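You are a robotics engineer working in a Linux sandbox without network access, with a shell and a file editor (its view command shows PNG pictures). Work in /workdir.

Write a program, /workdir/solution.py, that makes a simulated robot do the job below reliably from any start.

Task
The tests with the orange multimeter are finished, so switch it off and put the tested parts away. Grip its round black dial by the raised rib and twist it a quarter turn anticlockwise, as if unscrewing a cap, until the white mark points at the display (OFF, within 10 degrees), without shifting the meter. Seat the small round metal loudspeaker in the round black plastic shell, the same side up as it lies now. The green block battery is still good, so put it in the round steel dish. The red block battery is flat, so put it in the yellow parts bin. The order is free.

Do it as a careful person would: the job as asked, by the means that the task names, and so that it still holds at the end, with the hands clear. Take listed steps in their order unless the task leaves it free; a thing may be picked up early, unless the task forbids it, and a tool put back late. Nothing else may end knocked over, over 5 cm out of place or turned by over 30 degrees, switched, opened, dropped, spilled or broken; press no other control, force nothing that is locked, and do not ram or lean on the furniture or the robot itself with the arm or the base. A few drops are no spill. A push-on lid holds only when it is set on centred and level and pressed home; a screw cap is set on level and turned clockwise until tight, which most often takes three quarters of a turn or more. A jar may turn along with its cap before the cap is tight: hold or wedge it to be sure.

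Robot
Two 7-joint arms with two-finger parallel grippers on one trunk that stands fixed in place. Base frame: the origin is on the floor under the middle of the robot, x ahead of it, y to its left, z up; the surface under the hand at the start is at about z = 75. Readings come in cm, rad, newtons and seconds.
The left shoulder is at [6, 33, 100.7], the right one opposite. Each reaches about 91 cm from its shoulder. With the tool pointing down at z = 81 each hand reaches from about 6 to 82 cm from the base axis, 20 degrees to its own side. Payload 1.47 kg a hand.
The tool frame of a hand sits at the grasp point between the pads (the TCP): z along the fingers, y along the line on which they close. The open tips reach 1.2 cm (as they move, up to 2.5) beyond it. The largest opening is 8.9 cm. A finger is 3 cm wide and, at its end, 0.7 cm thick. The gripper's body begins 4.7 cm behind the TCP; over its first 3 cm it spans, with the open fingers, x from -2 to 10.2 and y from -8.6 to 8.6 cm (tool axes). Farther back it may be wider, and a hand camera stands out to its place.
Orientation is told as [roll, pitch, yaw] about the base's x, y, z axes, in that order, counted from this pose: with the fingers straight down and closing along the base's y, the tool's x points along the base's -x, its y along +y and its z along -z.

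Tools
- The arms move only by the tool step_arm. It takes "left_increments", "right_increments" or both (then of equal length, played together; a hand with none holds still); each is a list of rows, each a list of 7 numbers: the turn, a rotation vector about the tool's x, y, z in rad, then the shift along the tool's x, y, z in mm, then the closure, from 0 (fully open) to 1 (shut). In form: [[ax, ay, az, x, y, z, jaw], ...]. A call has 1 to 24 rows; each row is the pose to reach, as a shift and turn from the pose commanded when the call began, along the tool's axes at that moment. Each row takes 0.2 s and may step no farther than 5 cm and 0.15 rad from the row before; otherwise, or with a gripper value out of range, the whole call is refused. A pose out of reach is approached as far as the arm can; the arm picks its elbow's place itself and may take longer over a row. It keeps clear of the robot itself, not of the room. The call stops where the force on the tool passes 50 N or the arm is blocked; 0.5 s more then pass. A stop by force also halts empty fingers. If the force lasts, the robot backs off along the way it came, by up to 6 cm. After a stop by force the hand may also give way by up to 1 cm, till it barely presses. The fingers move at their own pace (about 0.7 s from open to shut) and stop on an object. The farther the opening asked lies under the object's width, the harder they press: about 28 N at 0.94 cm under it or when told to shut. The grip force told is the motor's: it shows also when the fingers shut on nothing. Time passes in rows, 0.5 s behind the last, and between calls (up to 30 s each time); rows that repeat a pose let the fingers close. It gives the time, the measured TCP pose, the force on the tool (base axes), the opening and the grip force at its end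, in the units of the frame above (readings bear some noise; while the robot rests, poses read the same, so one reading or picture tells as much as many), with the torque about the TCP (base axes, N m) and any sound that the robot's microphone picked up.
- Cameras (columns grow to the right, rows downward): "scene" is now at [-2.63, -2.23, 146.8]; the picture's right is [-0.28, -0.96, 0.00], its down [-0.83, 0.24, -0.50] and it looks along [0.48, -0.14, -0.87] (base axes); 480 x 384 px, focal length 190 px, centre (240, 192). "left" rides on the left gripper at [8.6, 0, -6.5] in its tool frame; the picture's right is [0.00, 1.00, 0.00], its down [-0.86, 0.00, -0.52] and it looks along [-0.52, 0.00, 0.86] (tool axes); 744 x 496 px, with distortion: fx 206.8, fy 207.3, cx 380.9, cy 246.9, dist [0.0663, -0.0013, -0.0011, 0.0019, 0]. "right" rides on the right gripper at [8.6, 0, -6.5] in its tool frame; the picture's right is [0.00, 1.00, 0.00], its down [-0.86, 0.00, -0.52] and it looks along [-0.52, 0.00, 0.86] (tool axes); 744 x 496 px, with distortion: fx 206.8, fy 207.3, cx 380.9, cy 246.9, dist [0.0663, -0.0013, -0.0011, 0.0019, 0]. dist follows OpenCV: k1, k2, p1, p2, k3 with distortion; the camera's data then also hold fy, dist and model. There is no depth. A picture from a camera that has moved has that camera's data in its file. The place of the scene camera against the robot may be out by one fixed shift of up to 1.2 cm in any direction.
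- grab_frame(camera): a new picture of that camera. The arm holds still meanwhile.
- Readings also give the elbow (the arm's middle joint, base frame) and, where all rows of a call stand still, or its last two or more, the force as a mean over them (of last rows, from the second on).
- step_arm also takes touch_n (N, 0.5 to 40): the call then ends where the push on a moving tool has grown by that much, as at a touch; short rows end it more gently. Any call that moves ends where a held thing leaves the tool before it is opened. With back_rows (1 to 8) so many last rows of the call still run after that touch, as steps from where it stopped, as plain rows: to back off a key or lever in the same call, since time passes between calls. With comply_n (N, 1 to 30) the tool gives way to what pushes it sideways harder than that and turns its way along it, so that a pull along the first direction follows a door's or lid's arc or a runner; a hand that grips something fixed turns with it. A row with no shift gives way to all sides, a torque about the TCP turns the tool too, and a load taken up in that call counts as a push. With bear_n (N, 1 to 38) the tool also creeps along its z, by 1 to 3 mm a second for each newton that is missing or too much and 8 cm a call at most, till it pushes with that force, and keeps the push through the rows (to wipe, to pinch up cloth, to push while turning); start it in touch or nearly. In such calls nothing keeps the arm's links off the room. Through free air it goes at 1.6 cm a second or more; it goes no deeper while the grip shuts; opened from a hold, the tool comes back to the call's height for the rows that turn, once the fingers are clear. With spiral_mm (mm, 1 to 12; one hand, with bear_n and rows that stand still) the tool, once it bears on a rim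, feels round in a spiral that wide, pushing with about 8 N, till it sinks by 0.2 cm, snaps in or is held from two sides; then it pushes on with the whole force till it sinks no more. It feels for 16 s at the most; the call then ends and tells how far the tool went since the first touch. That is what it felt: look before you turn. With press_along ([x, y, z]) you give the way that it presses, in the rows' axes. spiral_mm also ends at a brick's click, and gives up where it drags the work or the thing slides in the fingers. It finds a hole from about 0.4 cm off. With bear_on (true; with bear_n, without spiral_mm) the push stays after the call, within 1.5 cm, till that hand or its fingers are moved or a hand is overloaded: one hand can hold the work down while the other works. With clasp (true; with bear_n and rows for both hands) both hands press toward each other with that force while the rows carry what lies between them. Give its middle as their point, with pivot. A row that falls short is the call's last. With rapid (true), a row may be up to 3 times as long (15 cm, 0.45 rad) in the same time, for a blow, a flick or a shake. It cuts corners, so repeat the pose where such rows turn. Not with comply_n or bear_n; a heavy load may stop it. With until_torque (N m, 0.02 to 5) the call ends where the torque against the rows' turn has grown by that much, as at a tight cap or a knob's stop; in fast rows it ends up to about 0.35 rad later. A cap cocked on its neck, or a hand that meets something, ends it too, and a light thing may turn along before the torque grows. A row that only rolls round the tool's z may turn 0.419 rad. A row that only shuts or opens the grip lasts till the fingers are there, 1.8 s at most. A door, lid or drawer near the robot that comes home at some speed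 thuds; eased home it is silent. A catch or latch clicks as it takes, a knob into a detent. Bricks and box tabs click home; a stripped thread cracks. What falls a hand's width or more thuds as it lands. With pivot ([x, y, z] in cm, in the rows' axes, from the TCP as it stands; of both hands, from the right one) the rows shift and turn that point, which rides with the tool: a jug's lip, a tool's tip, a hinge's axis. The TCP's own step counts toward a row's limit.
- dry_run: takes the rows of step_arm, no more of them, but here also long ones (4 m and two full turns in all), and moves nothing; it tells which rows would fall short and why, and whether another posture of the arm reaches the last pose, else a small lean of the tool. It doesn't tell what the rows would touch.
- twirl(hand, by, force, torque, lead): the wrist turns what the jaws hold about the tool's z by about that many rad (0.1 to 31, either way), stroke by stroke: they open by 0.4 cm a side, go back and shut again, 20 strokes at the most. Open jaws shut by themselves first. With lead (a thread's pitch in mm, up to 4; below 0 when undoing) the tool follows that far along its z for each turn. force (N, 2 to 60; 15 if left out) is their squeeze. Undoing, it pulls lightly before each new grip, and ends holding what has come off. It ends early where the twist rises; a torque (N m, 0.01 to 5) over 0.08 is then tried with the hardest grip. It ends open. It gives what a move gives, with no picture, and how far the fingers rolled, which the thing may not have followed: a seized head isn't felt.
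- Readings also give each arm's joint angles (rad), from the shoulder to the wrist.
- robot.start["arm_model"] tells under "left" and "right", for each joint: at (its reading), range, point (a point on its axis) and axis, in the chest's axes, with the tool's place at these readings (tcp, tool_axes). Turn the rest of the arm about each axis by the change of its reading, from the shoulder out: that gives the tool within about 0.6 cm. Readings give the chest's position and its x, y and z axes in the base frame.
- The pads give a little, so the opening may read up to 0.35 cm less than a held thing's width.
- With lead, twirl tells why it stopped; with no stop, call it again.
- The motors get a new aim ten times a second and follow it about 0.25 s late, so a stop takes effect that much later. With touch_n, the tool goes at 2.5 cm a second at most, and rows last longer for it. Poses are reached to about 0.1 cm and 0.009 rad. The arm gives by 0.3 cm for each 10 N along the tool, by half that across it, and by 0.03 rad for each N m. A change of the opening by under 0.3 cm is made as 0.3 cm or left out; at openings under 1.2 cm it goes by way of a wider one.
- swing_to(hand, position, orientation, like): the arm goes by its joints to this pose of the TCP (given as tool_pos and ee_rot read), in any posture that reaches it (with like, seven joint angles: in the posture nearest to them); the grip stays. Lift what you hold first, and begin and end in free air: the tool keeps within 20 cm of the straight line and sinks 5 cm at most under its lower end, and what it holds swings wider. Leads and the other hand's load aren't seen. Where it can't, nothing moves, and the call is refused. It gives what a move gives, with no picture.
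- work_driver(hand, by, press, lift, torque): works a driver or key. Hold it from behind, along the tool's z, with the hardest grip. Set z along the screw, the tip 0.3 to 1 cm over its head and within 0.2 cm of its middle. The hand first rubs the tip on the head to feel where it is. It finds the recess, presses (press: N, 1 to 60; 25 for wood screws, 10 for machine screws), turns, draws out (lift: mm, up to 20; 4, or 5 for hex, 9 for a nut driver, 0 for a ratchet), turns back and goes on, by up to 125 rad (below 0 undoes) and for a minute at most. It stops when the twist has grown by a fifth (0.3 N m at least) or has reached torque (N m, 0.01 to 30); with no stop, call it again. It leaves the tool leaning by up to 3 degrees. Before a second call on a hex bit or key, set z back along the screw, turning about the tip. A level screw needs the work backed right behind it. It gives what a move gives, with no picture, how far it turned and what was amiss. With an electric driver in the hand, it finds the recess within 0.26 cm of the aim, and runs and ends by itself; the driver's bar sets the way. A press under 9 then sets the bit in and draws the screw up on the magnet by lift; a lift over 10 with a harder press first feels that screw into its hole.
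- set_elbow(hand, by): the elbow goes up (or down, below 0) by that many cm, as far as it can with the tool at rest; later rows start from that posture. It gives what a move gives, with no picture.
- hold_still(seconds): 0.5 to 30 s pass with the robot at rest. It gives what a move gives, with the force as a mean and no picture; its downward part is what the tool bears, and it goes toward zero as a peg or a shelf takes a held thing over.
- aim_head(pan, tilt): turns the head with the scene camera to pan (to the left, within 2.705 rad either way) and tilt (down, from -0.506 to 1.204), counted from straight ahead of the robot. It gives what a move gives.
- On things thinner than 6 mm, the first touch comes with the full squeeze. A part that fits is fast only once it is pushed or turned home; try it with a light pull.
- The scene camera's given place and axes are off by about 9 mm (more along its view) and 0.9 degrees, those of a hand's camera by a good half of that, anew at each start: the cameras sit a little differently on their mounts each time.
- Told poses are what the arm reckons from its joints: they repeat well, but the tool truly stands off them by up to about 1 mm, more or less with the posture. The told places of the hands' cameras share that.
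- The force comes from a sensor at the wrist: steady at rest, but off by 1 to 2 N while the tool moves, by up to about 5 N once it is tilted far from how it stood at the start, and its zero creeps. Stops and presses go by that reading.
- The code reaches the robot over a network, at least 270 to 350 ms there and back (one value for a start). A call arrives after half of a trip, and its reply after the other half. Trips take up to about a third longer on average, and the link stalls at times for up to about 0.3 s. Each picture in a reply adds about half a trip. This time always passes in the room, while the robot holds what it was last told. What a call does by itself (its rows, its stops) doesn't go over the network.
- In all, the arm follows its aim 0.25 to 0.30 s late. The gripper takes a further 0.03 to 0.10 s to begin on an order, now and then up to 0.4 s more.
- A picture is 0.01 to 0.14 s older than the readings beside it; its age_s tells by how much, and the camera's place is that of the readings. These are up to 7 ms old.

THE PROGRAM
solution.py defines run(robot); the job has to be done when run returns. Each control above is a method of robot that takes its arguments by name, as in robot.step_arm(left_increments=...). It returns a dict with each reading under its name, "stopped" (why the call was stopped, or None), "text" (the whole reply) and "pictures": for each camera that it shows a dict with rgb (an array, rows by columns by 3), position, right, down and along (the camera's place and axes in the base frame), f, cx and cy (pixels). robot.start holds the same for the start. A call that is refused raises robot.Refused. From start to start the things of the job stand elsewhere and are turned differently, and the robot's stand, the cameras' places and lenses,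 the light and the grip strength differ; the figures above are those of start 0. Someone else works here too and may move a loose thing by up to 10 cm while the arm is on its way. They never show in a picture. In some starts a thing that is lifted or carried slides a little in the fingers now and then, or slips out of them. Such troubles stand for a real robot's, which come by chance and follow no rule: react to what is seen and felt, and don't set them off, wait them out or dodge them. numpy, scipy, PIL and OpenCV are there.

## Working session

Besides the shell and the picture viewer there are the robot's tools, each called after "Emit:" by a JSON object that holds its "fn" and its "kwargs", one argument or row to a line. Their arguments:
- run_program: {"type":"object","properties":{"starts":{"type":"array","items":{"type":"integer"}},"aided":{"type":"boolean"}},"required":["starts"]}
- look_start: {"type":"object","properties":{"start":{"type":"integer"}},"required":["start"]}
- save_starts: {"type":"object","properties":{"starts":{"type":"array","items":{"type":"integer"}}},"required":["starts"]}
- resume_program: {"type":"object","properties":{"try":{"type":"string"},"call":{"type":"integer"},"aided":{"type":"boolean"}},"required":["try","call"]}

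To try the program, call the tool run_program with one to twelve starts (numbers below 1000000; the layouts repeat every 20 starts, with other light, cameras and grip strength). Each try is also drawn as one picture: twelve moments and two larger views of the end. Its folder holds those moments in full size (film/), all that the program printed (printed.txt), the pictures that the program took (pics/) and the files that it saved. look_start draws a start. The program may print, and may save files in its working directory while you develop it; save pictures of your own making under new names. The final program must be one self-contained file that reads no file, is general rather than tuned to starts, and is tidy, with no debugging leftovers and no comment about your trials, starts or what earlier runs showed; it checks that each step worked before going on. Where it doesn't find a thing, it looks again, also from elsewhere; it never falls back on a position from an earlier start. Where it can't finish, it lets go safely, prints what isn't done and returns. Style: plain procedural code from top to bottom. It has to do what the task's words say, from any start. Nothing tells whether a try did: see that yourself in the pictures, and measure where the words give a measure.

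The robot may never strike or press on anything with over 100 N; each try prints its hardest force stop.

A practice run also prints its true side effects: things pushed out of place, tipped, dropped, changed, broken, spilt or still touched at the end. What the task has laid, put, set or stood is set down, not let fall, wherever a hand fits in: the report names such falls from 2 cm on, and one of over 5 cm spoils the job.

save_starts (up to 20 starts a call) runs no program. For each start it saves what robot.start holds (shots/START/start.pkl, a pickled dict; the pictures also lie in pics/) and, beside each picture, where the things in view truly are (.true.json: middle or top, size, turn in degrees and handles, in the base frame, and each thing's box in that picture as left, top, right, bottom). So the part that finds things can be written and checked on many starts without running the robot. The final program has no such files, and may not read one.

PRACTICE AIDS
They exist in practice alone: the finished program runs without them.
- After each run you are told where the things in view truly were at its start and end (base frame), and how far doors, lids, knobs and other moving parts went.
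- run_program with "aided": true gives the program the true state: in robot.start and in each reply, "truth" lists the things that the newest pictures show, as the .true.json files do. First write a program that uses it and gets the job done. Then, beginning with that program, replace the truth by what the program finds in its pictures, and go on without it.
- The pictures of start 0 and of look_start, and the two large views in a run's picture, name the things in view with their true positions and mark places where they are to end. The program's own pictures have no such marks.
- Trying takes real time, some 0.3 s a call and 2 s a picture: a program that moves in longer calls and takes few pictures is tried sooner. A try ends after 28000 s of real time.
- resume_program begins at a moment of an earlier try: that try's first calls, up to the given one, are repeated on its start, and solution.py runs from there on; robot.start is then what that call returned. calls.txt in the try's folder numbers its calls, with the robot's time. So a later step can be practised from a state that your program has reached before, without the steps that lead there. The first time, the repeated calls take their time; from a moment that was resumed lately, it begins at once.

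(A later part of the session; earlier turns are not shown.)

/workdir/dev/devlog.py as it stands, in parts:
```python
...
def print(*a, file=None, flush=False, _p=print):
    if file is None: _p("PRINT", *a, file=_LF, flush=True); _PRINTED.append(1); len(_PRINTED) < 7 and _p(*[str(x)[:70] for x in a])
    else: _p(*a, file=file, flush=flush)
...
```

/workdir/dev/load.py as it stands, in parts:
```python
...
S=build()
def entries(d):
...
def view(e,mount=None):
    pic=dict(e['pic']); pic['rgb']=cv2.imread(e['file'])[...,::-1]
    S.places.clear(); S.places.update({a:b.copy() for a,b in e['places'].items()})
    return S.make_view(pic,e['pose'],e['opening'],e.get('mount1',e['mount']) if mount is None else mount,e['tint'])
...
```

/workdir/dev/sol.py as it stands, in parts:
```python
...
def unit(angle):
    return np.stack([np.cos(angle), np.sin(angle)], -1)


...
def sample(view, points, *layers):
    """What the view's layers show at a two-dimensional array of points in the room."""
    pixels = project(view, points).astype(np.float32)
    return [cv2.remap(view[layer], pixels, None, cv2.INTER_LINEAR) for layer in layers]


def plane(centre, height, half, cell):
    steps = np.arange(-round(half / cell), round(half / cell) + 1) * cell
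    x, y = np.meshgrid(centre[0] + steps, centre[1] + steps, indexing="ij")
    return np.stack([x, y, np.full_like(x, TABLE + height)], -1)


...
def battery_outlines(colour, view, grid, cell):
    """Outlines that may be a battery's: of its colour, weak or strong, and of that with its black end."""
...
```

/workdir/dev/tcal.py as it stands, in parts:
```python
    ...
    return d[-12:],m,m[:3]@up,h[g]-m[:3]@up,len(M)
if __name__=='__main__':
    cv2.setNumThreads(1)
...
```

```bash
cd /workdir/dev && cat p3_find.py; cat devlog.py lg.sh ev.sh build.sh load.py
```

```text
# ---------------------------------------------------------------- finding things

def shifted(image, offset):
    return cv2.warpAffine(image, np.float32([[1, 0, -offset[1]], [0, 1, -offset[0]]]), image.shape[::-1])


def rim_evidence(name, view, grid, cell):
    """For each place of the grid, the share of a round thing's rim that shows as it should, and the share in sight."""
    light, yellow, clear = sample(view, grid, "light", "yellow", "clear")
    light, yellow = cv2.GaussianBlur(light, (0, 0), 0.12 / cell), cv2.GaussianBlur(yellow, (0, 0), 0.2 / cell)
    radius = {"dish": DISH_RADIUS, "shell": SHELL_RADIUS, "speaker": SPEAKER_RADIUS, "dial": TICKS_RADIUS}[name]
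    slope = np.gradient(light, cell)
    directions = unit(np.arange(32) * np.pi / 16)
    shown, in_sight = np.zeros((2, *light.shape), np.float32)
    for way in directions:
        def ring(image, beyond):
            return shifted(image, way * (radius + beyond) / cell)
        if name == "dish":
            across = np.abs(slope[0] * np.float32(way[0]) + slope[1] * np.float32(way[1]))
            along = np.abs(slope[0] * np.float32(way[1]) - slope[1] * np.float32(way[0]))
            edge = np.clip((across - 1.5 * along) / 0.2, 0, 1)
            evidence = np.maximum(ring(edge, -0.12), ring(edge, 0.12))
        elif name == "shell":
            outside = np.maximum(ring(light, 0.5), ring(light, 1.1))
            evidence = np.minimum((outside - ring(light, -0.3)) / 0.7, (outside + 0.9) / 0.3)
        elif name == "speaker":
            evidence = (np.maximum(ring(yellow, -0.35), ring(yellow, -0.7)) - np.maximum(ring(yellow, 0.45), 0) - 0.02) / 0.1
        else:
            dark = np.maximum(ring(light, -0.55), ring(light, 1.3))
            evidence = np.minimum((ring(light, 0) - dark) / 0.15, (-0.5 - dark) / 0.2)
        visible = ring(clear, 0) > 0.99
        shown += visible * np.clip(evidence, 0, 1)
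        in_sight += visible
    return shown / len(directions), in_sight / len(directions)


def find_round(name, views, centre, half):
    """The middle of the dish, shell, speaker or dial within half of centre, or None."""
    cell, border = 0.2, 42
    height, needed = {"dish": (DISH_HEIGHT, 0.55), "shell": (SHELL_HEIGHT, 0.72),
                      "speaker": (SPEAKER_RIM, 0.62), "dial": (METER_FACE, 0.55)}[name]
    grid = plane(centre, height, half + border * cell, cell)
    scores, weights = [], []
    for view in views:
        shown, in_sight = rim_evidence(name, view, grid, cell)
        steepness = (view["at"][2] - grid[..., 2]) / np.linalg.norm(grid - view["at"], axis=-1)
        scores.append(shown / np.maximum(in_sight, 0.6))
        weights.append(in_sight * steepness ** 3)
    scores, weights = np.array(scores), np.array(weights)
    weights *= scores + 0.15
    score = ((scores * weights).sum(0) / (weights.sum(0) + 0.01))[border:-border, border:-border]
    score = cv2.GaussianBlur(score, (0, 0), 0.7)
    best = np.unravel_index(score.argmax(), score.shape)
    return grid[border:-border, border:-border][best][:2] if score[best] > needed else None


def refine_round(name, view, centre, lift=0.0):
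    """The middle of the shell, speaker or dial from its rim in one close view, or None if the rim does not fit."""
    radius, height = {"shell": (SHELL_RADIUS, SHELL_HEIGHT), "speaker": (SPEAKER_RADIUS, SPEAKER_RIM),
                      "dial": (TICKS_RADIUS, METER_FACE)}[name]
    ways, cell = unit(np.arange(120) * np.pi / 60), 0.03
    for reach in 0.5, 0.3:
        radii = radius + np.arange(-round(reach / cell), round(reach / cell) + 1) * cell
        flat = centre + ways[:, None] * radii[:, None]
        points = np.dstack([flat, np.full(flat.shape[:2], TABLE + height + lift)])
        rgb, light, clear = sample(view, points, "rgb", "light", "clear")
        if name == "dial":
            signal = ndimage.gaussian_filter(light, (1.5, 2), mode=("wrap", "nearest"))
        elif name == "shell":
            signal = ndimage.gaussian_filter1d(rgb.mean(-1), 2, order=1, mode="nearest")
        else:
            signal = np.linalg.norm(ndimage.gaussian_filter1d(rgb, 2, axis=1, order=1, mode="nearest"), axis=-1)
        peak = signal.argmax(1)
        usable = (clear.min(1) > 0.99) & (peak > 0) & (peak < len(radii) - 1)
        if usable.sum() < 50:
            return None
        rim = flat[usable, peak[usable]]
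        fit = optimize.least_squares(lambda c: np.linalg.norm(rim - c[:2], axis=1) - c[2], [*centre, radius],
                                     loss="cauchy", f_scale=0.04)
        centre = fit.x[:2]
    return centre if np.sum(np.abs(fit.fun) < 0.1) >= 50 and abs(fit.x[2] - radius) < 0.2 else None


def speaker_slide(view, foot, yaw):
    """How far the loudspeaker in the hand has slid towards the camera, from the piece of its rim between the fingers."""
    slides = np.arange(-1.6, 1.6, 0.03)
    flat = foot[:2] - SPEAKER_RADIUS * unit(yaw + np.linspace(-0.35, 0.35, 15))[:, None] - slides[:, None] * unit(yaw)
    yellow, light = sample(view, np.dstack([flat, np.full(flat.shape[:2], foot[2])]), "yellow", "light")
    brass = np.clip(yellow, 0, None) * np.minimum(np.exp(light), 0.45)
    fall = np.median(-ndimage.gaussian_filter1d(brass, 3, order=1, mode="nearest"), 0) / 0.03
    return slides[fall.argmax()] if fall.max() > 0.06 else 0.0


def outlines(mask, hidden, grid, cell, areas, convex):
    """Patches of a mask as (middle, outline points that nothing hides, share of the outline that they make up)."""
    hidden = ndimage.maximum_filter(hidden, 5, mode="constant", cval=True)
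    mask = cv2.morphologyEx(np.uint8(mask), cv2.MORPH_CLOSE, np.ones((5, 5)))
    mask = cv2.morphologyEx(mask, cv2.MORPH_OPEN, np.ones((3, 3)))
    found = []
    for contour in cv2.findContours(mask, cv2.RETR_EXTERNAL, cv2.CHAIN_APPROX_NONE)[0]:
        hull = cv2.convexHull(contour)
        if not areas[0] < cv2.contourArea(hull) * cell ** 2 < areas[1]:
            continue
        if convex:
            filled = cv2.fillConvexPoly(np.zeros_like(mask), hull, 1)
            contour = cv2.findContours(filled, cv2.RETR_EXTERNAL, cv2.CHAIN_APPROX_NONE)[0][0]
        j, i = contour[::max(1, len(contour) // 120), 0].T
        open_edge = ~hidden[i, j]
        if open_edge.sum() >= 15:
            found.append((grid[i, j].mean(0)[:2], grid[i, j][open_edge], open_edge.mean()))
    return found


def box_distance(pose, size, floor, eyes, points):
    """How far each ray from eye to point passes outside a box at (x, y, yaw); negative where it goes through."""
    axes = Rotation.from_euler("z", pose[2]).as_matrix()
    rays, origins = (points - eyes) @ axes, (eyes - at_height(pose, floor + size[2] / 2)) @ axes
    normals = np.cross(rays[:, None], np.eye(3))
    normals /= np.linalg.norm(normals, axis=-1, keepdims=True) + 1e-9
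    return (np.abs(np.sum(normals * origins[:, None], -1)) - np.abs(normals) @ size / 2).max(1)


def fit_box(starts, size, floor, eyes, points, tolerance):
    """The pose of a box whose outline runs through the points, and the share of them that it meets."""
    fits = []
    for pose in starts:
        for scale in 4 * tolerance, tolerance / 2:
            fit = optimize.least_squares(box_distance, pose, args=(size, floor, eyes, points), loss="cauchy",
                                         f_scale=scale, x_scale=[1, 1, 2 / size[0]], max_nfev=25)
            pose = fit.x
        fits.append(fit)
    best = min(fits, key=lambda fit: fit.cost)
    return best.x, np.mean(np.exp(-0.5 * (best.fun / tolerance) ** 2))


def bin_outlines(view, centre, half):
    cell = 0.2
    grid = plane(centre, BIN_SIZE[2] / 2, half + 15, cell)
    yellow, clear = sample(view, grid, "yellow", "clear")
    return outlines((yellow > BIN_YELLOW) & (clear > 0.99), clear < 0.99, grid, cell, (110, np.inf), False)


def find_bin(views, centre, half):
    """The bin's (x, y, yaw), with the yaw towards its low front, or None."""
    patches = [(middle, np.tile(view["at"], (len(points), 1)), points)
               for view in views for middle, points, _ in bin_outlines(view, centre, half)]
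    if not patches:
        return None
    middles, eyes, points = zip(*patches)
    starts = [[*np.median(middles, 0), yaw] for yaw in np.arange(6) * np.pi / 6]
    pose, share = fit_box(starts, BIN_SIZE, 0, np.concatenate(eyes), np.concatenate(points), 0.3 if len(views) == 1 else 0.8)
    if share < 0.4:
        return None
    ends = np.array([[at_height(pose[:2] + end * unit(pose[2]) + across * unit(pose[2] + np.pi / 2), BIN_SIZE[2] - 2)
                      for across in np.linspace(-5, 5, 11)] for end in (BIN_SIZE[0] / 2, -BIN_SIZE[0] / 2)])
    yellow, clear = np.moveaxis([sample(view, ends, "yellow", "clear") for view in views], 1, 0)
    open_ahead, open_behind = ((yellow < BIN_YELLOW) & (clear > 0.99)).sum((0, 2))
    return pose + [0, 0, np.pi * (open_behind > open_ahead)]


def bin_has_moved(view):
    """Whether the bin stands out of the outline that it would have at its last place."""
    return any(np.mean(box_distance(places["bin"], BIN_SIZE, 0, view["at"][None], points) > 1.0) > 0.25
               for _, points, _ in bin_outlines(view, places["bin"], 13))


def battery_outlines(colour, view, grid, cell):
    """Outlines that may be a battery's: of its colour, weak or strong, and of that with its black end."""
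    hue, light, yellow, clear = sample(view, grid, colour, "light", "yellow", "clear")
    hidden = clear < 0.99
    if "bin" in places:
        behind = box_distance(places["bin"], BIN_SIZE, 0, view["at"][None], grid.reshape(-1, 3)).reshape(hue.shape) < 0.5
        hidden |= behind & (yellow > 0.3) & (edge_distance("bin", grid) > 0)
    weak, strong = [(hue > level) & ~hidden for level in {"red": (0.12, 0.22), "green": (0.07, 0.18)}[colour]]
    near = cv2.morphologyEx(np.uint8(weak), cv2.MORPH_OPEN, np.ones((5, 5)))
    near = cv2.distanceTransform(1 - near, cv2.DIST_L2, 3) * cell < 1.8
    masks = weak, strong, weak | (near & (light < -1.05) & ~hidden)
    return [found for mask in masks for found in outlines(mask, hidden, grid, cell, (5.5, 30), True)]


def find_battery(colour, views, centre, half):
    """A battery's (x, y, yaw), or None."""
    cell = 0.1
    grid = plane(centre, 1.5, half + 4, cell)
    sightings = []
    for view in views:
        for middle, points, whole in battery_outlines(colour, view, grid, cell):
            if np.abs(middle - centre[:2]).max() > half:
                continue
            long_way = np.linalg.svd(points[:, :2] - points[:, :2].mean(0), full_matrices=False)[2][0]
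            starts = [[*middle, np.arctan2(long_way[1], long_way[0]) + turn] for turn in (-0.5, 0.5)]
            for size, likelihood in zip(BATTERY_SIZES, (1.0, 0.8)):
                pose, share = fit_box(starts, size, floor_at(middle), np.tile(view["at"], (len(points), 1)), points, 0.17)
                sightings.append((share * likelihood * min(whole + 0.15, 1), pose, id(view)))
    sightings = [s for s in sightings if s[0] > 0.55]
    if not sightings:
        return None

    def support(sighting):
        near = [s for s in sightings if np.linalg.norm(s[1][:2] - sighting[1][:2]) < 1.2]
        return sum(max([s[0] - 0.5 for s in near if s[2] == id(view)], default=0) for view in views), sighting[0]

    return max(sightings, key=support)[1]


def find_bottle(views, centre, half):
    """The middle of the tall green spray bottle, which the hand must keep away from, or None."""
    score = 0
    for height in 6, 9, 12, 15:
        grid = plane(centre, height, half + 10, 0.5)
        green, clear = np.moveaxis([sample(view, grid, "green", "clear") for view in views], 1, 0)
        hits, misses = ((green > 0.15) & (clear > 0.99)).sum(0), ((green < 0.15) & (clear > 0.99)).sum(0)
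        score = score + np.maximum(hits - misses - 1, 0)
    score = ndimage.gaussian_filter(score.astype(float), 3)
    return grid.reshape(-1, 3)[score.argmax(), :2] if score.max() > 2 else None


def read_dial(view, centre):
    """The directions from the middle of the dial to its white mark and to the display, or None."""
    angles = np.radians(np.arange(0, 360, 0.5))

    def brightness(along, across, height):
        offsets = np.array([[a, b] for a in along for b in across])
        flat = centre + offsets[:, :1] * unit(angles)[:, None] + offsets[:, 1:] * unit(angles + np.pi / 2)[:, None]
        light, clear = sample(view, np.dstack([flat, np.full(flat.shape[:2], TABLE + height)]), "light", "clear")
        clear = clear > 0.99
        return np.where(clear.mean(1) > 0.6, (light * clear).sum(1) / np.maximum(clear.sum(1), 1), np.nan)

    def middle_of_peak(score):
        score = np.nan_to_num(score, nan=-9)
        offsets = wrapped(angles - angles[score.argmax()])
        weights = np.maximum(score - 0.6 * score.max(), 0) * (np.abs(offsets) < 0.4)
        return (angles[score.argmax()] + np.average(offsets, weights=weights)) if score.max() > 0.25 else None

    stripe = np.linspace(1.35, 1.9, 6)
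    mark = middle_of_peak(brightness(stripe, [-0.04, 0.04], RIB_TOP) - brightness(stripe, [-0.5, 0.5], RIB_TOP))
    rows, columns = DISPLAY_DISTANCE + np.linspace(-0.9, 0.9, 5), np.linspace(-2.9, 2.9, 15)
    frame = [brightness(rows, [side * 3.4, side * 3.6], METER_FACE + 0.3) for side in (-1, 1)]
    frame.append(brightness([DISPLAY_DISTANCE - 2.0], columns, METER_FACE + 0.3))
    display = middle_of_peak(brightness(rows, columns, METER_FACE + 0.3) - np.max(frame, 0))
    return None if mark is None or display is None else (mark, display)




# ================================================================ development logging
import pickle as _pickle, time as _time
_LF = open("log.txt", "w"); _VIEWS = []; _ARM = []; _PRINTED = []; _TRUTH = {}
_SHORT = {"spare loudspeaker": "speaker", "round speaker shell": "shell", "green nine volt battery": "green", "red nine volt battery": "red",
          "screw dish": "dish", "parts bin": "bin", "multimeter dial": "dial"}
def _log(*a): print(*a, file=_LF, flush=True)
def _r(a, n=2): return np.round(np.array(a, float), n).tolist()
def print(*a, file=None, flush=False, _p=print):
    if file is None: _p("PRINT", *a, file=_LF, flush=True); _PRINTED.append(1); len(_PRINTED) < 7 and _p(*[str(x)[:70] for x in a])
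    else: _p(*a, file=file, flush=flush)
class _Robot:
    def __init__(self, robot): self.robot, self.start, self.Refused, self.n = robot, robot.start, robot.Refused, 0
    def __getattr__(self, method):
        def call(**k):
            self.n += 1
            r = getattr(self.robot, method)(**k)
            changes = []
            for t in r.get("truth") or []:
                n = _SHORT.get(t["name"])
                if n:
                    v = [*(t.get("centre") or t.get("top")), t.get("yaw", t.get("now")), t.get("tilt", 0)]
                    if _TRUTH.get(n) != v: changes.append(f"{n}={v}")
                    _TRUTH[n] = v
            if "t" in r and "right_elbow" in r: _ARM.append((self.n, r["right_tool_pos"], r["right_ee_rot"], r["right_elbow"], r["right_joint angles"], state["right"]["load"] if "right" in state else None, dict(_TRUTH), r["right_opening"], r["t"]))
            if method == "step_arm":
                h = "left" if "left_increments" in k else "right"
                heard = [l for l in r["text"].split("\n") if "heard" in l]
                _log(self.n, "t", r["t"], h[0], len(k[h + "_increments"]), {a: b for a, b in k.items() if "incr" not in a} or "", r[h + "_tool_pos"], r[h + "_ee_rot"],
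                     "op", r[h + "_opening"], "F", r[h + "_force"], "E%.0f" % r[h + "_elbow"][2], "STOP " + r["stopped"][-60:] if r["stopped"] else "", *heard, *changes)
            elif method == "dry_run":
                if "every row is in reach" not in r["text"]: _log(self.n, "dry", {a: b for a, b in r.items() if a not in ("text", "truth")})
            else:
                _log(self.n, method, k, *changes)
                h = k.get("camera")
                if h in ("left", "right"):
                    _VIEWS.append(dict(n=self.n, cam=h, pic={a: b for a, b in r["pictures"][h].items() if a != "rgb"}, pose=state[h]["pose"].copy(), opening=state["reply"][h + "_opening"],
                                       mount=state[h]["mount"].copy(), truth=dict(_TRUTH), places={a: b.copy() for a, b in places.items()}, load=state[h]["load"], tag=list(_STACK), sights=[],
                                       tint=state[h]["tint"], underside=state.get("underside"), grip=state.get("grip")))
            return r
        return call
_STACK = []
def _wrap(name):
    f = globals()[name]
    def g(*a, **k):
        _STACK.append(name + ":" + ",".join(x for x in a if isinstance(x, str) and x not in ("left", "right")))
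        try: r = f(*a, **k)
        finally: _STACK.pop()
        if name == "sight":
            p, t = places.get(a[0]), _TRUTH.get(a[0])
            e = "" if not r or t is None else ("err", _r(p[:2] - t[:2]), round(float(np.degrees((p[2] - np.radians(t[3] + 90 * (a[0] == "bin")) + np.pi / 2) % np.pi - np.pi / 2)), 1) if a[0] in ("red", "green", "bin") else "")
            _log("   SIGHT", a[0], len(a[1]), _r(p) if r else None, *e)
            _VIEWS[-1]["sights"].append((a[0], len(a[1]), np.array(a[2]), a[3], p.copy() if r else None))
        elif name == "read_dial": _log("   DIAL", r and _r(np.degrees(wrapped(np.array(r))), 1))
        elif name in ("calibrate", "plan_release", "free_spot", "speaker_slide"): _log("  ", name.upper(), None if r is None else _r(r, 3))
        elif name == "plan_grip": _log("   GRIP", a[1], _r(r[0]), r[1])
        elif name == "trim_camera": _log("   TRIM", _r(state["right"]["mount"], 3))
        elif name in ("at_home", "switch_off", "feel_for_seat") or (name == "bin_has_moved" and r): _log("  ", name.upper(), *a[1:], r)
        return r
    globals()[name] = g
for _n in "sight read_dial calibrate plan_release plan_grip free_spot trim_camera at_home switch_off survey locate pick_up set_down twist_dial speaker_slide feel_for_seat bin_has_moved".split():
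    if _n in globals(): _wrap(_n)
_run = run
def run(robot):
    try: _run(_Robot(robot))
    finally: _pickle.dump(_VIEWS, open("views.pkl", "wb")); _pickle.dump(_ARM, open("arm.pkl", "wb")); _log("END", _TRUTH)
#!/bin/bash
# compact view of a log: lg.sh dir [first-call last-call]
awk -v a=${2:-0} -v b=${3:-99999} '/^[0-9]+ /{n=$1} n>=a && n<=b' /workdir/runs/$1/log.txt | sed -e "s/STOP ose now lies on the row's line, as far along as the tool got/TOUCH/" -e "s/{'camera': '[a-z]*'}//" -e "s/{'touch_n': \([0-9.]*\)}/T\1/" -e 's/, /,/g' | cut -c1-${W:-170}
#!/bin/bash
# events of a log: ev.sh dir [from-line to-line]
awk '/^[0-9]+ /{n=$1} /SIGHT|PRINT|CALIB|AT_HOME|GRIP|FEEL|SLIDE|MOVED|FREE|RELEASE/{print n":"$0} /STOP/{print n": STOP",$0}' /workdir/runs/$1/log.txt | sed -e 's/, /,/g' -e 's/:  */: /' -e 's/SIGHT //' -e "s/STOP [0-9]* t [0-9.]* [lr] [0-9]* {[^}]*}/STOP/" -e "s/STOP ose now.*tool got//" -e 's/,0.0\]/]/' | cut -c1-${W:-110} | sed -n "${2:-1},${3:-999}p"
#!/bin/bash
cd /workdir/dev
cat p[0-9]_*.py > sol.py
if [ "$1" = final ]; then cp sol.py ../solution.py; else cat sol.py devlog.py > ../solution.py; fi
python3 -m py_compile ../solution.py && wc -l sol.py
import pickle, json, numpy as np, cv2, os, sys, glob
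T=json.load(open('/workdir/dev/truth.json'))
def build():
    src=''.join(open(p).read() for p in sorted(glob.glob('/workdir/dev/p[0-9]_*.py')))
    open('/workdir/dev/sol.py','w').write(src)
    import importlib, sol; importlib.reload(sol); return sol
S=build()
def entries(d):
    L=pickle.load(open(d+'/views.pkl','rb'))
    files=[f for f in sorted(glob.glob(d+'/pics/*_left.png')+glob.glob(d+'/pics/*_right.png'),key=lambda f:int(os.path.basename(f).split('_')[0])) if not os.path.basename(f).startswith('000')]
    for e,f in zip(L,files): e['file']=f
    for e in L[:40]:
        if not e['mount'].any():
            later=[x['mount'] for x in L if x['cam']==e['cam'] and x['mount'].any()]
            e['mount1']=later[0] if later else e['mount']
    for c in 'left','right':
        E=[e for e in L if e['cam']==c]
        if E and 'tint' in E[-1]: tint=E[-1]['tint']
        elif E:
            for e in E: e['tint']=1.0
            tint=S.bench_tint([view(e) for e in E[:4]])
        for e in E: e['tint']=tint
    return L
def view(e,mount=None):
    pic=dict(e['pic']); pic['rgb']=cv2.imread(e['file'])[...,::-1]
    S.places.clear(); S.places.update({a:b.copy() for a,b in e['places'].items()})
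    return S.make_view(pic,e['pose'],e['opening'],e.get('mount1',e['mount']) if mount is None else mount,e['tint'])
def rundirs(*runs): return [d for r in runs for d in sorted(glob.glob(f'/workdir/runs/{r}_start*'),key=lambda d:int(d.split('start')[-1]))]
```

```bash
cd /workdir/dev && W=260 ./lg.sh 015_start204 26 50; ls /workdir/tries 2>/dev/null | tail -20; ls /workdir
```

```text
26 grab_frame 
   SIGHT dial 1 [34.33,29.84,0.0]
   DIAL [37.2,37.3]
   SWITCH_OFF True
27 t 51.9 l 3  [35.99,34.11,101.04] [0.002,0.0,3.046] op 2.16 F [0.1,0.2,0.0] E128 
28 t 53.4 r 3  [36.98,-34.03,100.9] [0.005,0.0,0.3] op 8.88 F [-0.3,0.9,-0.8] E119 
29 grab_frame 
30 t 57.0 r 11  [43.63,-35.28,101.1] [-0.004,0.007,1.085] op 8.88 F [-0.3,0.2,-0.3] E95 
31 grab_frame 
32 t 59.5 r 15  [43.61,-35.15,101.1] [-0.004,0.007,1.085] op 8.88 F [-0.4,0.2,-0.1] E95 
33 grab_frame 
34 t 61.1 r 22  [43.72,-35.08,101.03] [-0.004,0.007,1.085] op 8.88 F [-0.2,0.4,-0.3] E94 
35 t 62.2 r 22  [43.72,-35.12,101.05] [-0.004,0.007,1.085] op 8.88 F [-0.3,0.0,-0.2] E94 
36 t 63.3 r 22  [43.72,-35.12,101.05] [-0.004,0.007,1.085] op 8.88 F [-0.3,0.2,-0.3] E94 
37 t 64.4 r 22  [43.72,-35.12,101.05] [-0.004,0.007,1.085] op 8.88 F [-0.2,0.2,-0.2] E94 
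38 t 65.5 r 22  [43.72,-35.12,101.05] [-0.004,0.007,1.085] op 8.88 F [-0.2,0.3,-0.2] E94 
39 t 66.5 r 22  [43.72,-35.12,101.05] [-0.004,0.007,1.085] op 8.88 F [-0.2,0.2,-0.4] E94 
40 t 67.7 r 22  [43.72,-35.12,101.05] [-0.004,0.007,1.085] op 8.88 F [-0.1,0.2,-0.3] E94 
41 t 68.8 r 22  [43.72,-35.12,101.05] [-0.004,0.007,1.085] op 8.88 F [-0.1,0.2,-0.3] E94 
42 t 69.9 r 22  [43.72,-35.12,101.05] [-0.004,0.007,1.085] op 8.88 F [-0.2,0.1,-0.4] E94 
43 t 71.0 r 22  [43.72,-35.12,101.05] [-0.004,0.007,1.085] op 8.88 F [-0.2,0.2,-0.3] E94 
44 t 72.0 r 22  [43.72,-35.12,101.05] [-0.004,0.007,1.085] op 8.88 F [-0.1,0.2,-0.2] E94 
45 t 73.2 r 22  [43.72,-35.12,101.05] [-0.004,0.007,1.085] op 8.88 F [-0.3,0.4,-0.1] E94 
46 grab_frame 
47 t 74.8 r 22  [43.72,-35.12,101.05] [-0.004,0.007,1.085] op 8.88 F [-0.1,0.2,-0.3] E94 
48 t 76.0 r 22  [43.72,-35.12,101.05] [-0.004,0.007,1.085] op 8.88 F [-0.1,0.2,-0.3] E94 
49 t 77.1 r 22  [43.72,-35.12,101.05] [-0.004,0.007,1.085] op 8.88 F [-0.1,0.3,-0.3] E94 
50 t 78.2 r 22  [43.72,-35.12,101.05] [-0.004,0.007,1.085] op 8.88 F [-0.1,0.1,-0.3] E94 
__pycache__
dev
pics
runs
shots
solution.py
start0
```

```bash
cd /workdir/dev && python3 -c "
import pickle,numpy as np
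A=pickle.load(open('/workdir/runs/015_start204/arm.pkl','rb'))
for a in A:
    if a[0]<3 or 27<=a[0]<=34 or 58<=a[0]<=80: print(a[0],a[1],a[2],a[3],a[4])
import glob
for d in sorted(glob.glob('/workdir/shots/*/start.pkl'),key=lambda s:int(s.split('/')[-2])):
    s=pickle.load(open(d,'rb')); print(d.split('/')[-2], s['right_tool_pos'], s['right_joint angles'], s['right_elbow'])
print(s['arm_model']['right'])
"; sed -n 28,36p /workdir/runs/015_start204/calls.txt | cut -c1-400; ls /workdir/runs/015_start204
```

```text
1 [38.72, -25.31, 107.91] [0.0, 0.0, 0.0] [4.99, -50.09, 125.1] [1.306, -0.737, -0.726, 2.147, -0.461, 1.588, -2.426]
27 [38.72, -25.31, 107.91] [0.0, 0.0, 0.0] [4.9, -50.11, 125.1] [1.304, -0.737, -0.724, 2.149, -0.461, 1.588, -2.426]
28 [36.98, -34.03, 100.9] [0.005, 0.0, 0.3] [0.9, -55.82, 119.22] [1.183, -1.014, -0.827, 2.386, -0.67, 1.578, -2.787]
30 [43.63, -35.28, 101.1] [-0.004, 0.007, 1.085] [28.09, -51.99, 94.6] [2.347, -1.937, -0.489, 2.07, -1.395, 2.686, -3.065]
32 [43.61, -35.15, 101.1] [-0.004, 0.007, 1.085] [28.11, -51.91, 94.59] [2.349, -1.936, -0.49, 2.07, -1.393, 2.684, -3.061]
34 [43.72, -35.08, 101.03] [-0.004, 0.007, 1.085] [28.59, -51.3, 94.21] [2.379, -1.951, -0.466, 2.068, -1.41, 2.71, -3.056]
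58 [43.72, -35.12, 101.05] [-0.004, 0.007, 1.085] [28.59, -51.3, 94.21] [2.379, -1.95, -0.466, 2.068, -1.41, 2.71, -3.058]
60 [43.7, -35.0, 101.04] [-0.004, 0.007, 1.094] [28.59, -51.3, 94.21] [2.381, -1.95, -0.468, 2.068, -1.408, 2.71, -3.063]
62 [37.89, -14.02, 96.02] [0.002, 0.004, 0.703] [31.1, -49.1, 100.0] [2.429, -1.7, -0.93, 2.243, -1.243, 2.147, -2.258]
65 [50.75, -43.38, 100.93] [0.0, 0.009, -1.731] [18.6, -59.61, 105.01] [1.869, -1.529, -0.941, 1.855, -1.314, 2.15, -0.733]
68 [48.69, -44.42, 101.01] [0.003, 0.0, -1.719] [16.89, -60.38, 104.71] [1.805, -1.543, -0.92, 1.918, -1.29, 2.164, -0.745]
72 [74.38, -23.18, 93.9] [0.0, 0.0, -2.239] [34.71, -33.9, 108.42] [2.93, -1.34, -1.37, 0.646, -1.59, 1.874, -0.449]
79 [71.81, -16.59, 93.93] [0.007, 0.002, 2.986] [34.9, -34.01, 107.91] [2.93, -1.367, -1.319, 0.822, -1.595, 1.895, 0.787]
0 [43.7, -46.87, 98.92] [-1.269, -0.367, 0.817, 2.22, 0.284, 1.192, 2.548] [7.51, -25.08, 129.31]
1 [40.63, -45.42, 108.26] [-1.293, -0.538, 0.712, 2.065, 0.342, 1.506, 2.463] [6.09, -20.9, 127.9]
2 [38.92, -44.12, 108.72] [-1.087, -0.546, 0.559, 2.11, 0.279, 1.51, 2.527] [3.11, -21.6, 127.98]
3 [42.02, -48.43, 102.57] [-1.389, -0.461, 0.82, 2.159, 0.342, 1.323, 2.431] [7.99, -22.61, 128.49]
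4 [45.54, -36.79, 107.43] [-1.07, -0.422, 0.785, 2.007, 0.297, 1.449, 2.772] [5.1, -23.7, 128.9]
5 [43.82, -46.65, 100.77] [-1.229, -0.365, 0.775, 2.178, 0.269, 1.241, 2.564] [7.09, -25.19, 129.41]
6 [46.09, -38.83, 107.64] [-1.07, -0.372, 0.764, 1.981, 0.257, 1.438, 2.765] [5.8, -25.0, 129.41]
7 [43.47, -40.99, 101.05] [-1.197, -0.499, 0.826, 2.22, 0.375, 1.295, 2.597] [5.59, -21.5, 128.1]
8 [45.88, -45.67, 105.46] [-1.175, -0.297, 0.752, 2.005, 0.208, 1.36, 2.655] [7.41, -27.11, 129.79]
9 [39.62, -46.65, 108.77] [-1.201, -0.504, 0.616, 2.068, 0.284, 1.499, 2.475] [5.09, -22.19, 128.4]
10 [41.65, -50.4, 104.2] [-1.306, -0.391, 0.717, 2.107, 0.26, 1.34, 2.454] [7.4, -24.9, 129.3]
11 [42.46, -33.04, 108.83] [1.606, -1.038, -0.887, 2.0, -0.777, 1.857, -2.363] [10.92, -56.41, 118.4]
12 [40.97, -42.31, 103.93] [-1.073, -0.522, 0.646, 2.211, 0.314, 1.372, 2.587] [3.5, -21.79, 128.19]
13 [40.77, -49.47, 103.42] [-1.192, -0.408, 0.632, 2.164, 0.243, 1.319, 2.478] [5.99, -24.59, 129.3]
14 [43.89, -47.04, 99.31] [-1.223, -0.342, 0.777, 2.206, 0.258, 1.196, 2.567] [7.29, -25.8, 129.61]
15 [49.54, -43.83, 99.19] [-0.963, -0.11, 0.691, 2.061, 0.077, 1.166, 2.838] [9.19, -31.71, 130.29]
16 [46.71, -43.84, 102.73] [-1.347, -0.356, 0.948, 2.061, 0.295, 1.307, 2.627] [8.49, -24.9, 129.2]
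17 [44.24, -36.29, 98.35] [1.236, -0.745, -1.056, 2.255, -0.648, 1.365, -2.665] [4.38, -51.51, 124.0]
18 [32.37, -44.47, 101.32] [-1.019, -0.757, 0.456, 2.475, 0.314, 1.381, 2.403] [-0.8, -17.61, 125.23]
19 [32.04, -47.38, 103.87] [-0.983, -0.679, 0.351, 2.386, 0.222, 1.408, 2.402] [-0.6, -19.91, 126.58]
{'at': [-0.98245, -0.67911, 0.35151, 2.38517, 0.22096, 1.40866, 2.40105], 'range': [[-3.05433, 3.05433], [-2.02458, 2.05949], [-3.05433, 3.05433], [-0.05236, 3.15905], [-3.05433, 3.05433], [-1.65806, 3.10669], [-3.05433, 3.05433]], 'point': [[6.0, -33.0, 0.0], [6.0, -33.0, 0.0], [-4.21, -17.69, 22.8], [-0.58, -19.88, 25.89], [26.41, -42.25, 27.84], [26.41, -42.25, 27.84], [32.02, -47.38, 18.14]], 'axis': [[0.0, 0.0, 1.0], [0.8318, 0.555, 0.0], [-0.3486, 0.5225, 0.7781], [0.6323, 0.744, -0.2163], [0.7284, -0.6659, -0.1611], [0.6747, 0.7381, 0.0], [0.0002, -0.0002, -1.0]], 'slides': [False, False, False, False, False, False, False], 'tcp': [32.03, -47.39, 3.16], 'tool_axes': [[-1.0, 0.0, -0.0002], [0.0, 1.0, -0.0002], [0.0002, -0.0002, -1.0]]}
28 53.4 s step_arm
29 53.8 s grab_frame
30 57.0 s step_arm
31 57.4 s grab_frame
32 59.5 s step_arm
33 59.8 s grab_frame
34 61.1 s step_arm
35 62.2 s step_arm
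36 63.3 s step_arm
arm.pkl
calls.txt
film
film.png
log.txt
pics
printed.txt
solution.py
views.pkl
```

```bash
cd /workdir/dev && python3 -c "
import pickle,numpy as np,glob
for d in sorted(glob.glob('/workdir/shots/*/start.pkl'),key=lambda s:int(s.split('/')[-2])):
    s=pickle.load(open(d,'rb')); print(d.split('/')[-2], s['left_tool_pos'], s['left_joint angles'][0], s['left_joint angles'][6], s['left_elbow'], s['arm_model']['left']['axis'][6][2])
for d in sorted(glob.glob('/workdir/runs/01[015]_start*/arm.pkl')):
    A=pickle.load(open(d,'rb'))
    q=np.array([a[4] for a in A]); e=np.array([a[3] for a in A]); p=np.array([a[1] for a in A])
    # swivel
    sh=np.array([6,-33,100.7]); w=p+[0,0,24.7]; u=(w-sh); u/=np.linalg.norm(u,axis=1,keepdims=True)
    ee=e-sh; ee-=u*(ee*u).sum(1,keepdims=True); up=np.array([0,0,1.])-u*u[:,2:]; up/=np.linalg.norm(up,axis=1,keepdims=True); side=np.cross(u,up)
    sw=np.arctan2((ee*side).sum(1),(ee*up).sum(1))
    print(d.split('/')[-2], 'q7start',q[0,6],'minE',e[:,2].min(),'swivel start %.2f min %.2f max %.2f end %.2f'%(sw[0],sw.min(),sw.max(),sw[-1]), 'max|q7| %.2f'%np.abs(q[:,6]).max())
"
```

```text
0 [46.15, 3.76, 101.23] 0.433 -2.501 [12.0, 29.12, 129.6] 1.0
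1 [46.05, -4.62, 100.69] 0.646 -2.367 [15.41, 25.1, 127.82] 1.0
2 [45.89, -5.62, 97.79] 0.686 -2.354 [15.9, 24.3, 127.39] 1.0
3 [46.23, -2.39, 99.62] 0.44 -2.372 [15.3, 26.81, 128.3] 1.0
4 [38.46, 7.33, 108.65] 0.696 -2.468 [5.1, 33.91, 130.39] 1.0
5 [46.24, -1.6, 106.91] 0.45 -2.395 [14.71, 27.09, 128.52] 1.0
6 [38.9, 3.75, 107.04] 0.572 -2.433 [6.7, 31.71, 130.4] 1.0
7 [46.18, 2.78, 99.24] 0.426 -2.48 [12.7, 28.6, 129.4] 1.0
8 [39.07, -2.67, 105.29] 0.754 -2.318 [10.09, 28.71, 129.9] 1.0
9 [46.25, -1.94, 104.04] 0.541 -2.402 [14.5, 26.7, 128.51] 1.0
10 [46.21, -3.39, 99.76] 0.661 -2.391 [15.0, 25.49, 128.1] 1.0
11 [51.71, 0.08, 101.49] 0.304 -2.436 [18.59, 27.01, 127.03] 1.0
12 [46.24, -2.19, 103.24] 0.539 -2.395 [14.7, 26.59, 128.42] 1.0
13 [46.3, 0.1, 104.63] 0.459 -2.431 [13.73, 27.8, 128.99] 1.0
14 [46.31, -1.5, 104.59] 0.539 -2.409 [14.31, 26.9, 128.6] 1.0
15 [46.02, 4.54, 99.12] 0.503 -2.519 [11.7, 29.11, 129.71] 1.0
16 [46.27, 0.14, 98.44] 0.386 -2.419 [14.3, 27.82, 128.79] 1.0
17 [45.86, 6.01, 100.72] 0.475 -2.545 [10.8, 29.78, 129.88] 1.0
18 [38.93, -4.11, 105.47] 0.757 -2.292 [10.69, 27.88, 129.69] 1.0
19 [38.8, -4.76, 108.77] 0.873 -2.288 [10.92, 27.29, 129.5] 1.0
010_start10 q7start 2.456 minE 114.5 swivel start -0.31 min -1.19 max 0.35 end -0.85 max|q7| 2.51
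010_start12 q7start 2.587 minE 102.61 swivel start -0.38 min -0.52 max 1.55 end 0.34 max|q7| 2.59
010_start15 q7start 2.838 minE 111.2 swivel start -0.08 min -0.41 max 1.26 end 1.22 max|q7| 2.84
010_start2 q7start 2.527 minE 122.89 swivel start -0.39 min -0.52 max 0.30 end -0.11 max|q7| 2.56
010_start4 q7start 2.772 minE 109.6 swivel start -0.38 min -0.51 max 1.41 end 1.36 max|q7| 2.77
010_start6 q7start 2.766 minE 111.29 swivel start -0.32 min -0.50 max 1.27 end 0.63 max|q7| 2.77
011_start101 q7start 2.578 minE 105.7 swivel start -0.26 min -0.51 max 1.41 end 0.57 max|q7| 2.58
011_start105 q7start 2.625 minE 108.11 swivel start -0.36 min -0.56 max 1.26 end 0.70 max|q7| 2.62
011_start107 q7start 2.539 minE 114.38 swivel start -0.60 min -1.19 max 0.65 end -0.81 max|q7| 2.54
011_start109 q7start 2.438 minE 105.58 swivel start -0.30 min -0.57 max 1.41 end 0.57 max|q7| 2.55
011_start111 q7start 2.559 minE 114.5 swivel start -0.33 min -0.61 max 0.92 end 0.88 max|q7| 2.56
011_start113 q7start 2.492 minE 99.5 swivel start -0.44 min -0.60 max 1.58 end 0.55 max|q7| 2.56
011_start114 q7start 2.56 minE 114.11 swivel start -0.30 min -0.59 max 0.86 end -0.04 max|q7| 2.56
011_start116 q7start 2.742 minE 104.21 swivel start -0.20 min -0.49 max 1.46 end 0.47 max|q7| 2.74
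011_start117 q7start 2.691 minE 118.8 swivel start -0.33 min -0.81 max 0.29 end -0.48 max|q7| 2.69
011_start118 q7start 2.433 minE 114.7 swivel start -0.17 min -0.41 max 1.13 end 0.52 max|q7| 2.65
011_start119 q7start 2.48 minE 101.81 swivel start -0.47 min -0.73 max 1.53 end 0.05 max|q7| 2.49
015_start204 q7start -2.426 minE 93.9 swivel start 0.66 min 0.62 max 2.41 end 1.53 max|q7| 3.06
015_start207 q7start 2.765 minE 123.8 swivel start -0.40 min -0.47 max 0.32 end -0.20 max|q7| 2.77
015_start208 q7start 2.588 minE 102.2 swivel start -0.29 min -0.83 max 1.53 end 0.74 max|q7| 3.05
015_start209 q7start 2.473 minE 109.79 swivel start -0.38 min -0.58 max 0.93 end 0.28 max|q7| 2.52
015_start216 q7start 2.779 minE 109.1 swivel start -0.18 min -0.50 max 1.15 end 0.41 max|q7| 2.78
015_start217 q7start 2.775 minE 96.6 swivel start -0.25 min -0.86 max 1.69 end 0.96 max|q7| 2.79
015_start218 q7start 2.402 minE 108.4 swivel start -0.32 min -0.48 max 0.60 end -0.00 max|q7| 2.59
015_start219 q7start 2.538 minE 107.5 swivel start -0.44 min -0.60 max 0.39 end 0.11 max|q7| 2.54
```

```bash
cd /workdir/dev && ./ev.sh 015_start217 | cut -c1-130
```

```text
8: CALIBRATE [0.003,-0.146,-1.128,0.003,-0.006,-0.001]
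8: dial 4 [34.6,30.0]
11: dial 1 [34.56,30.08]
16: dial 1 [34.57,30.05]
18: STOP [34.54,30.11,80.86] [-0.002,-0.003,2.208] op 2.16 F [0.1,-0.2,0.6] E130 
27: dial 1 [34.53,30.07]
42: CALIBRATE [-0.205,0.216,-0.219,-0.008,0.005,0.001]
42: bin 7 [48.39,-39.29,3.12]
42: bottle 7 [75.0,-37.5]
42: dish 7 [36.2,-8.4]
42: shell 7 [49.8,-4.0]
42: speaker 7 [59.2,-25.0]
42: green 7 [32.14,-37.0,-2.84]
42: red 7 [49.07,-12.76,-0.36]
45: bin 1 [47.7,-38.97,3.14]
48: speaker 1 [59.31,-24.96]
48: AT_HOME speaker False
48: GRIP speaker [59.31,-24.96,78.19,0.0,0.0,2.09] 2.7
53: speaker 1 [59.28,-24.95]
58: PLAN_RELEASE [49.85,-4.019,79.09,0.0,-0.002,2.62]
65: shell 1 [49.83,-4.08]
65: PLAN_RELEASE [49.878,-4.059,79.09,0.0,-0.002,3.405]
70: SPEAKER_SLIDE 0.05
71: STOP [49.92,-4.04,79.07] [0.003,0.0,-2.88] op 2.64 F [0.0,0.2,0.6] E122 
76: speaker 1 [49.83,-4.03]
76: shell 1 [49.85,-4.01]
76: speaker 1 [49.83,-4.03]
76: AT_HOME speaker True
79: green 1 [31.92,-36.43,0.16]
79: AT_HOME green False
79: GRIP green [31.69,-36.46,77.87,0.0,0.12,3.3] 2.6
84: green 1 [32.16,-37.05,0.45]
86: STOP [31.74,-36.5,79.26] [0.005,0.122,-2.981] op 4.0 F [-0.4,0.0,1.6] E129 
86:PRINT Trouble: the fingers met something before they were around the green battery
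90: green 1 [31.96,-36.08,0.03]
90: AT_HOME green False
90: GRIP green [31.96,-36.08,77.85,0.0,0.0,3.17] 2.6
97: green 1 [32.17,-37.05,-2.72]
97:PRINT Trouble: the green battery has been moved
101: green 1 [31.95,-36.49,0.17]
101: AT_HOME green False
101: GRIP green [31.73,-36.53,77.87,0.0,0.12,3.31] 2.6
106: green 1 [31.61,-37.33,0.45]
111: STOP [31.77,-36.6,79.27] [0.0,0.121,-2.977] op 4.0 F [-0.1,0.1,0.6] E129 
111:PRINT Trouble: the fingers met something before they were around the green battery
126: bin 7 [48.33,-39.1,3.15]
126: bottle 7 [74.5,-36.5]
126: dish 7 [36.0,-8.4]
126: shell 7 [49.8,-4.0]
126: speaker 7 [49.8,-4.2]
126: green 7 [32.11,-37.1,0.44]
126: red 7 [49.02,-12.51,-0.42]
129: bin 1 [47.78,-38.95,3.14]
132: green 1 [32.05,-37.06,0.45]
132: AT_HOME green False
134: GRIP green [31.21,-37.69,78.14,-0.1,0.12,3.59] 2.6
139: green 1 [31.69,-37.27,0.44]
143: PLAN_RELEASE [35.191,-8.998,79.59,-0.105,0.119,3.59]
148: dish 1 [36.2,-8.8]
148: PLAN_RELEASE [35.571,-9.585,79.59,-0.105,0.119,3.849]
152: STOP [35.63,-9.62,79.57] [-0.105,0.117,-2.437] op 2.68 F [-0.6,0.0,0.3] E108 
157: green 1 [36.22,-8.69,0.69]
160: dish 1 [36.2,-8.4]
160: AT_HOME green True
163: red 1 [49.07,-12.73,-0.33]
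163: AT_HOME red False
163: GRIP red [49.07,-12.73,77.85,0.0,0.0,2.81] 2.6
168: red 1 [49.02,-12.89,-0.32]
177: bin 1 [47.75,-38.99,3.15]
177: PLAN_RELEASE [45.253,-38.996,78.354,0.0,0.0,3.146]
183: STOP [45.27,-38.95,78.66] [0.0,-0.002,-3.137] op 2.59 F [-0.2,-0.2,0.5] E106 
188: red 1 [45.28,-38.97,-0.02]
191: bin 1 [47.68,-38.99,3.14]
191: AT_HOME red True
194: speaker 1 [49.8,-4.0]
194: shell 1 [49.79,-4.03]
194: speaker 1 [49.8,-4.0]
194: AT_HOME speaker True
197: green 1 [36.23,-8.69,0.72]
200: dish 1 [36.4,-8.4]
200: AT_HOME green True
203: red 1 [45.17,-38.95,-0.02]
206: bin 1 [47.74,-39.0,3.14]
206: AT_HOME red True
206:PRINT The multimeter is off and the parts are put away.
```

```bash
cd /workdir/dev && cat > crop.py <<'EOF'
from load import *
def crop(d,calls,name,half=7,out='a.png',h=1.5):
    L=entries(d); tiles=[]
    for e in L:
        if e['n'] in calls:
            v=view(e); c=e['places'].get(name) if isinstance(name,str) else name
            g=S.plane(c,h,half,0.04); rgb,clear=S.sample(v,g,'rgb','clear')
            im=np.clip(rgb*(0.6+0.4*clear[...,None]),0,255).astype(np.uint8)[::-1,::-1].copy()
            def px(p): return tuple(np.int32(np.round((half-(np.array(p)[:2]-c[:2]))/0.04))[::-1])
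            for s in e['sights']:
                if s[0] in('red','green') and s[4] is not None:
                    p=s[4]; pts=[px(p[:2]+a*2.3*S.unit(p[2])+b*1.3*S.unit(p[2]+np.pi/2)) for a,b in((1,1),(1,-1),(-1,-1),(-1,1))]
                    cv2.polylines(im,[np.array(pts)],True,(0,0,255),1)
            cv2.putText(im,'%d cam %s'%(e['n'],np.round(v['at']-[c[0],c[1],75],1)),(3,14),0,0.45,(255,0,255),1)
            tiles.append(im)
    while len(tiles)%3: tiles.append(np.zeros_like(tiles[0]))
    cv2.imwrite(out,np.vstack([np.hstack(tiles[i:i+3]) for i in range(0,len(tiles),3)])[...,::-1])
if __name__=='__main__':
    nm=sys.argv[2]
    if ',' in nm: nm=np.array([float(x) for x in nm.split(',')])
    crop('/workdir/runs/'+sys.argv[1],[int(x) for x in sys.argv[3:]],nm)
EOF
python3 crop.py 015_start217 32,-37 79 84 90 97 106 132
```

```text
(no output)
```

View /workdir/dev/a.png

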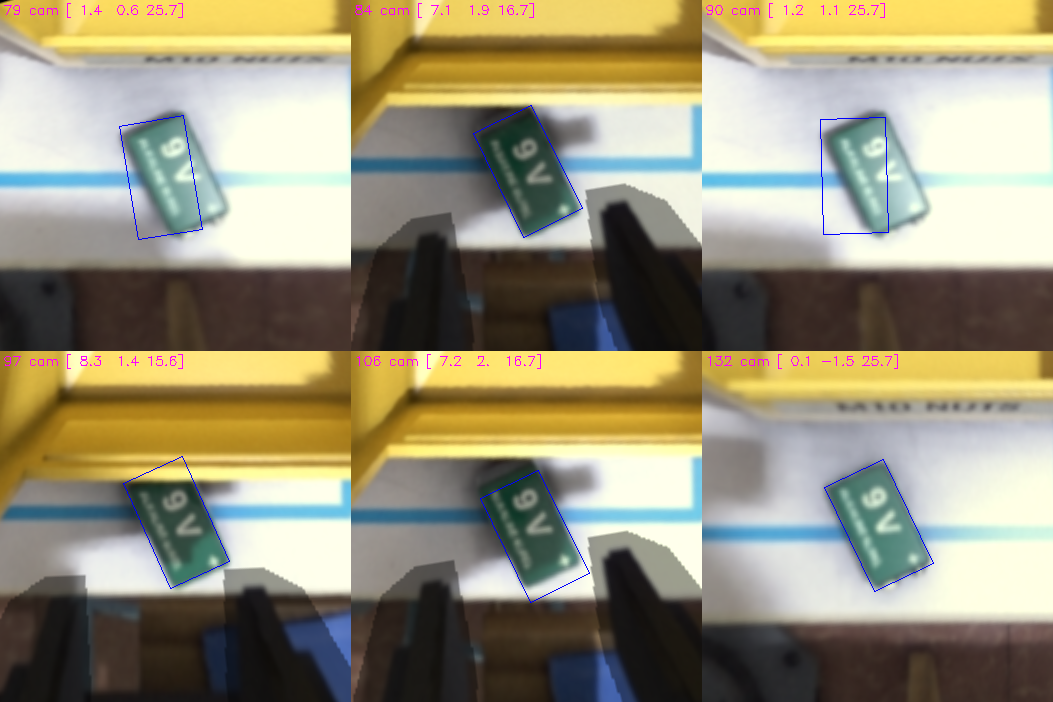

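```bash
cd /workdir/dev && cat > tmask.py <<'EOF'
from load import *
d='/workdir/runs/'+sys.argv[1]; col=sys.argv[2]; L=entries(d); rows=[]
for e in L:
    if e['n'] in map(int,sys.argv[3:]):
        v=view(e); c=e['places'][col]; g=S.plane(c,1.5,6,0.1)
        rgb,hue,light=S.sample(v,g,'rgb',col,'light')
        t=[np.clip(rgb,0,255).astype(np.uint8), cv2.applyColorMap(np.clip(hue*500+50,0,255).astype(np.uint8),cv2.COLORMAP_JET)[...,::-1], np.dstack([np.clip((light+2)*110,0,255).astype(np.uint8)]*3)]
        o=np.clip(rgb,0,255).astype(np.uint8)
        for k,(m,p,w) in enumerate(S.battery_outlines(col,v,g,0.1)):
            ij=np.round((p[:,:2]-g[0,0,:2])/0.1).astype(int); o[ij[:,0],ij[:,1]]=[(255,0,0),(0,0,255),(255,0,255),(0,0,0)][k%4]
        t.append(o)
        rows.append(np.hstack([cv2.resize(x[::-1,::-1],None,fx=2,fy=2,interpolation=cv2.INTER_NEAREST) for x in t]))
cv2.imwrite('a.png',np.vstack(rows)[...,::-1])
EOF
python3 tmask.py 015_start217 green 79 90 132
```

```text
(no output)
```

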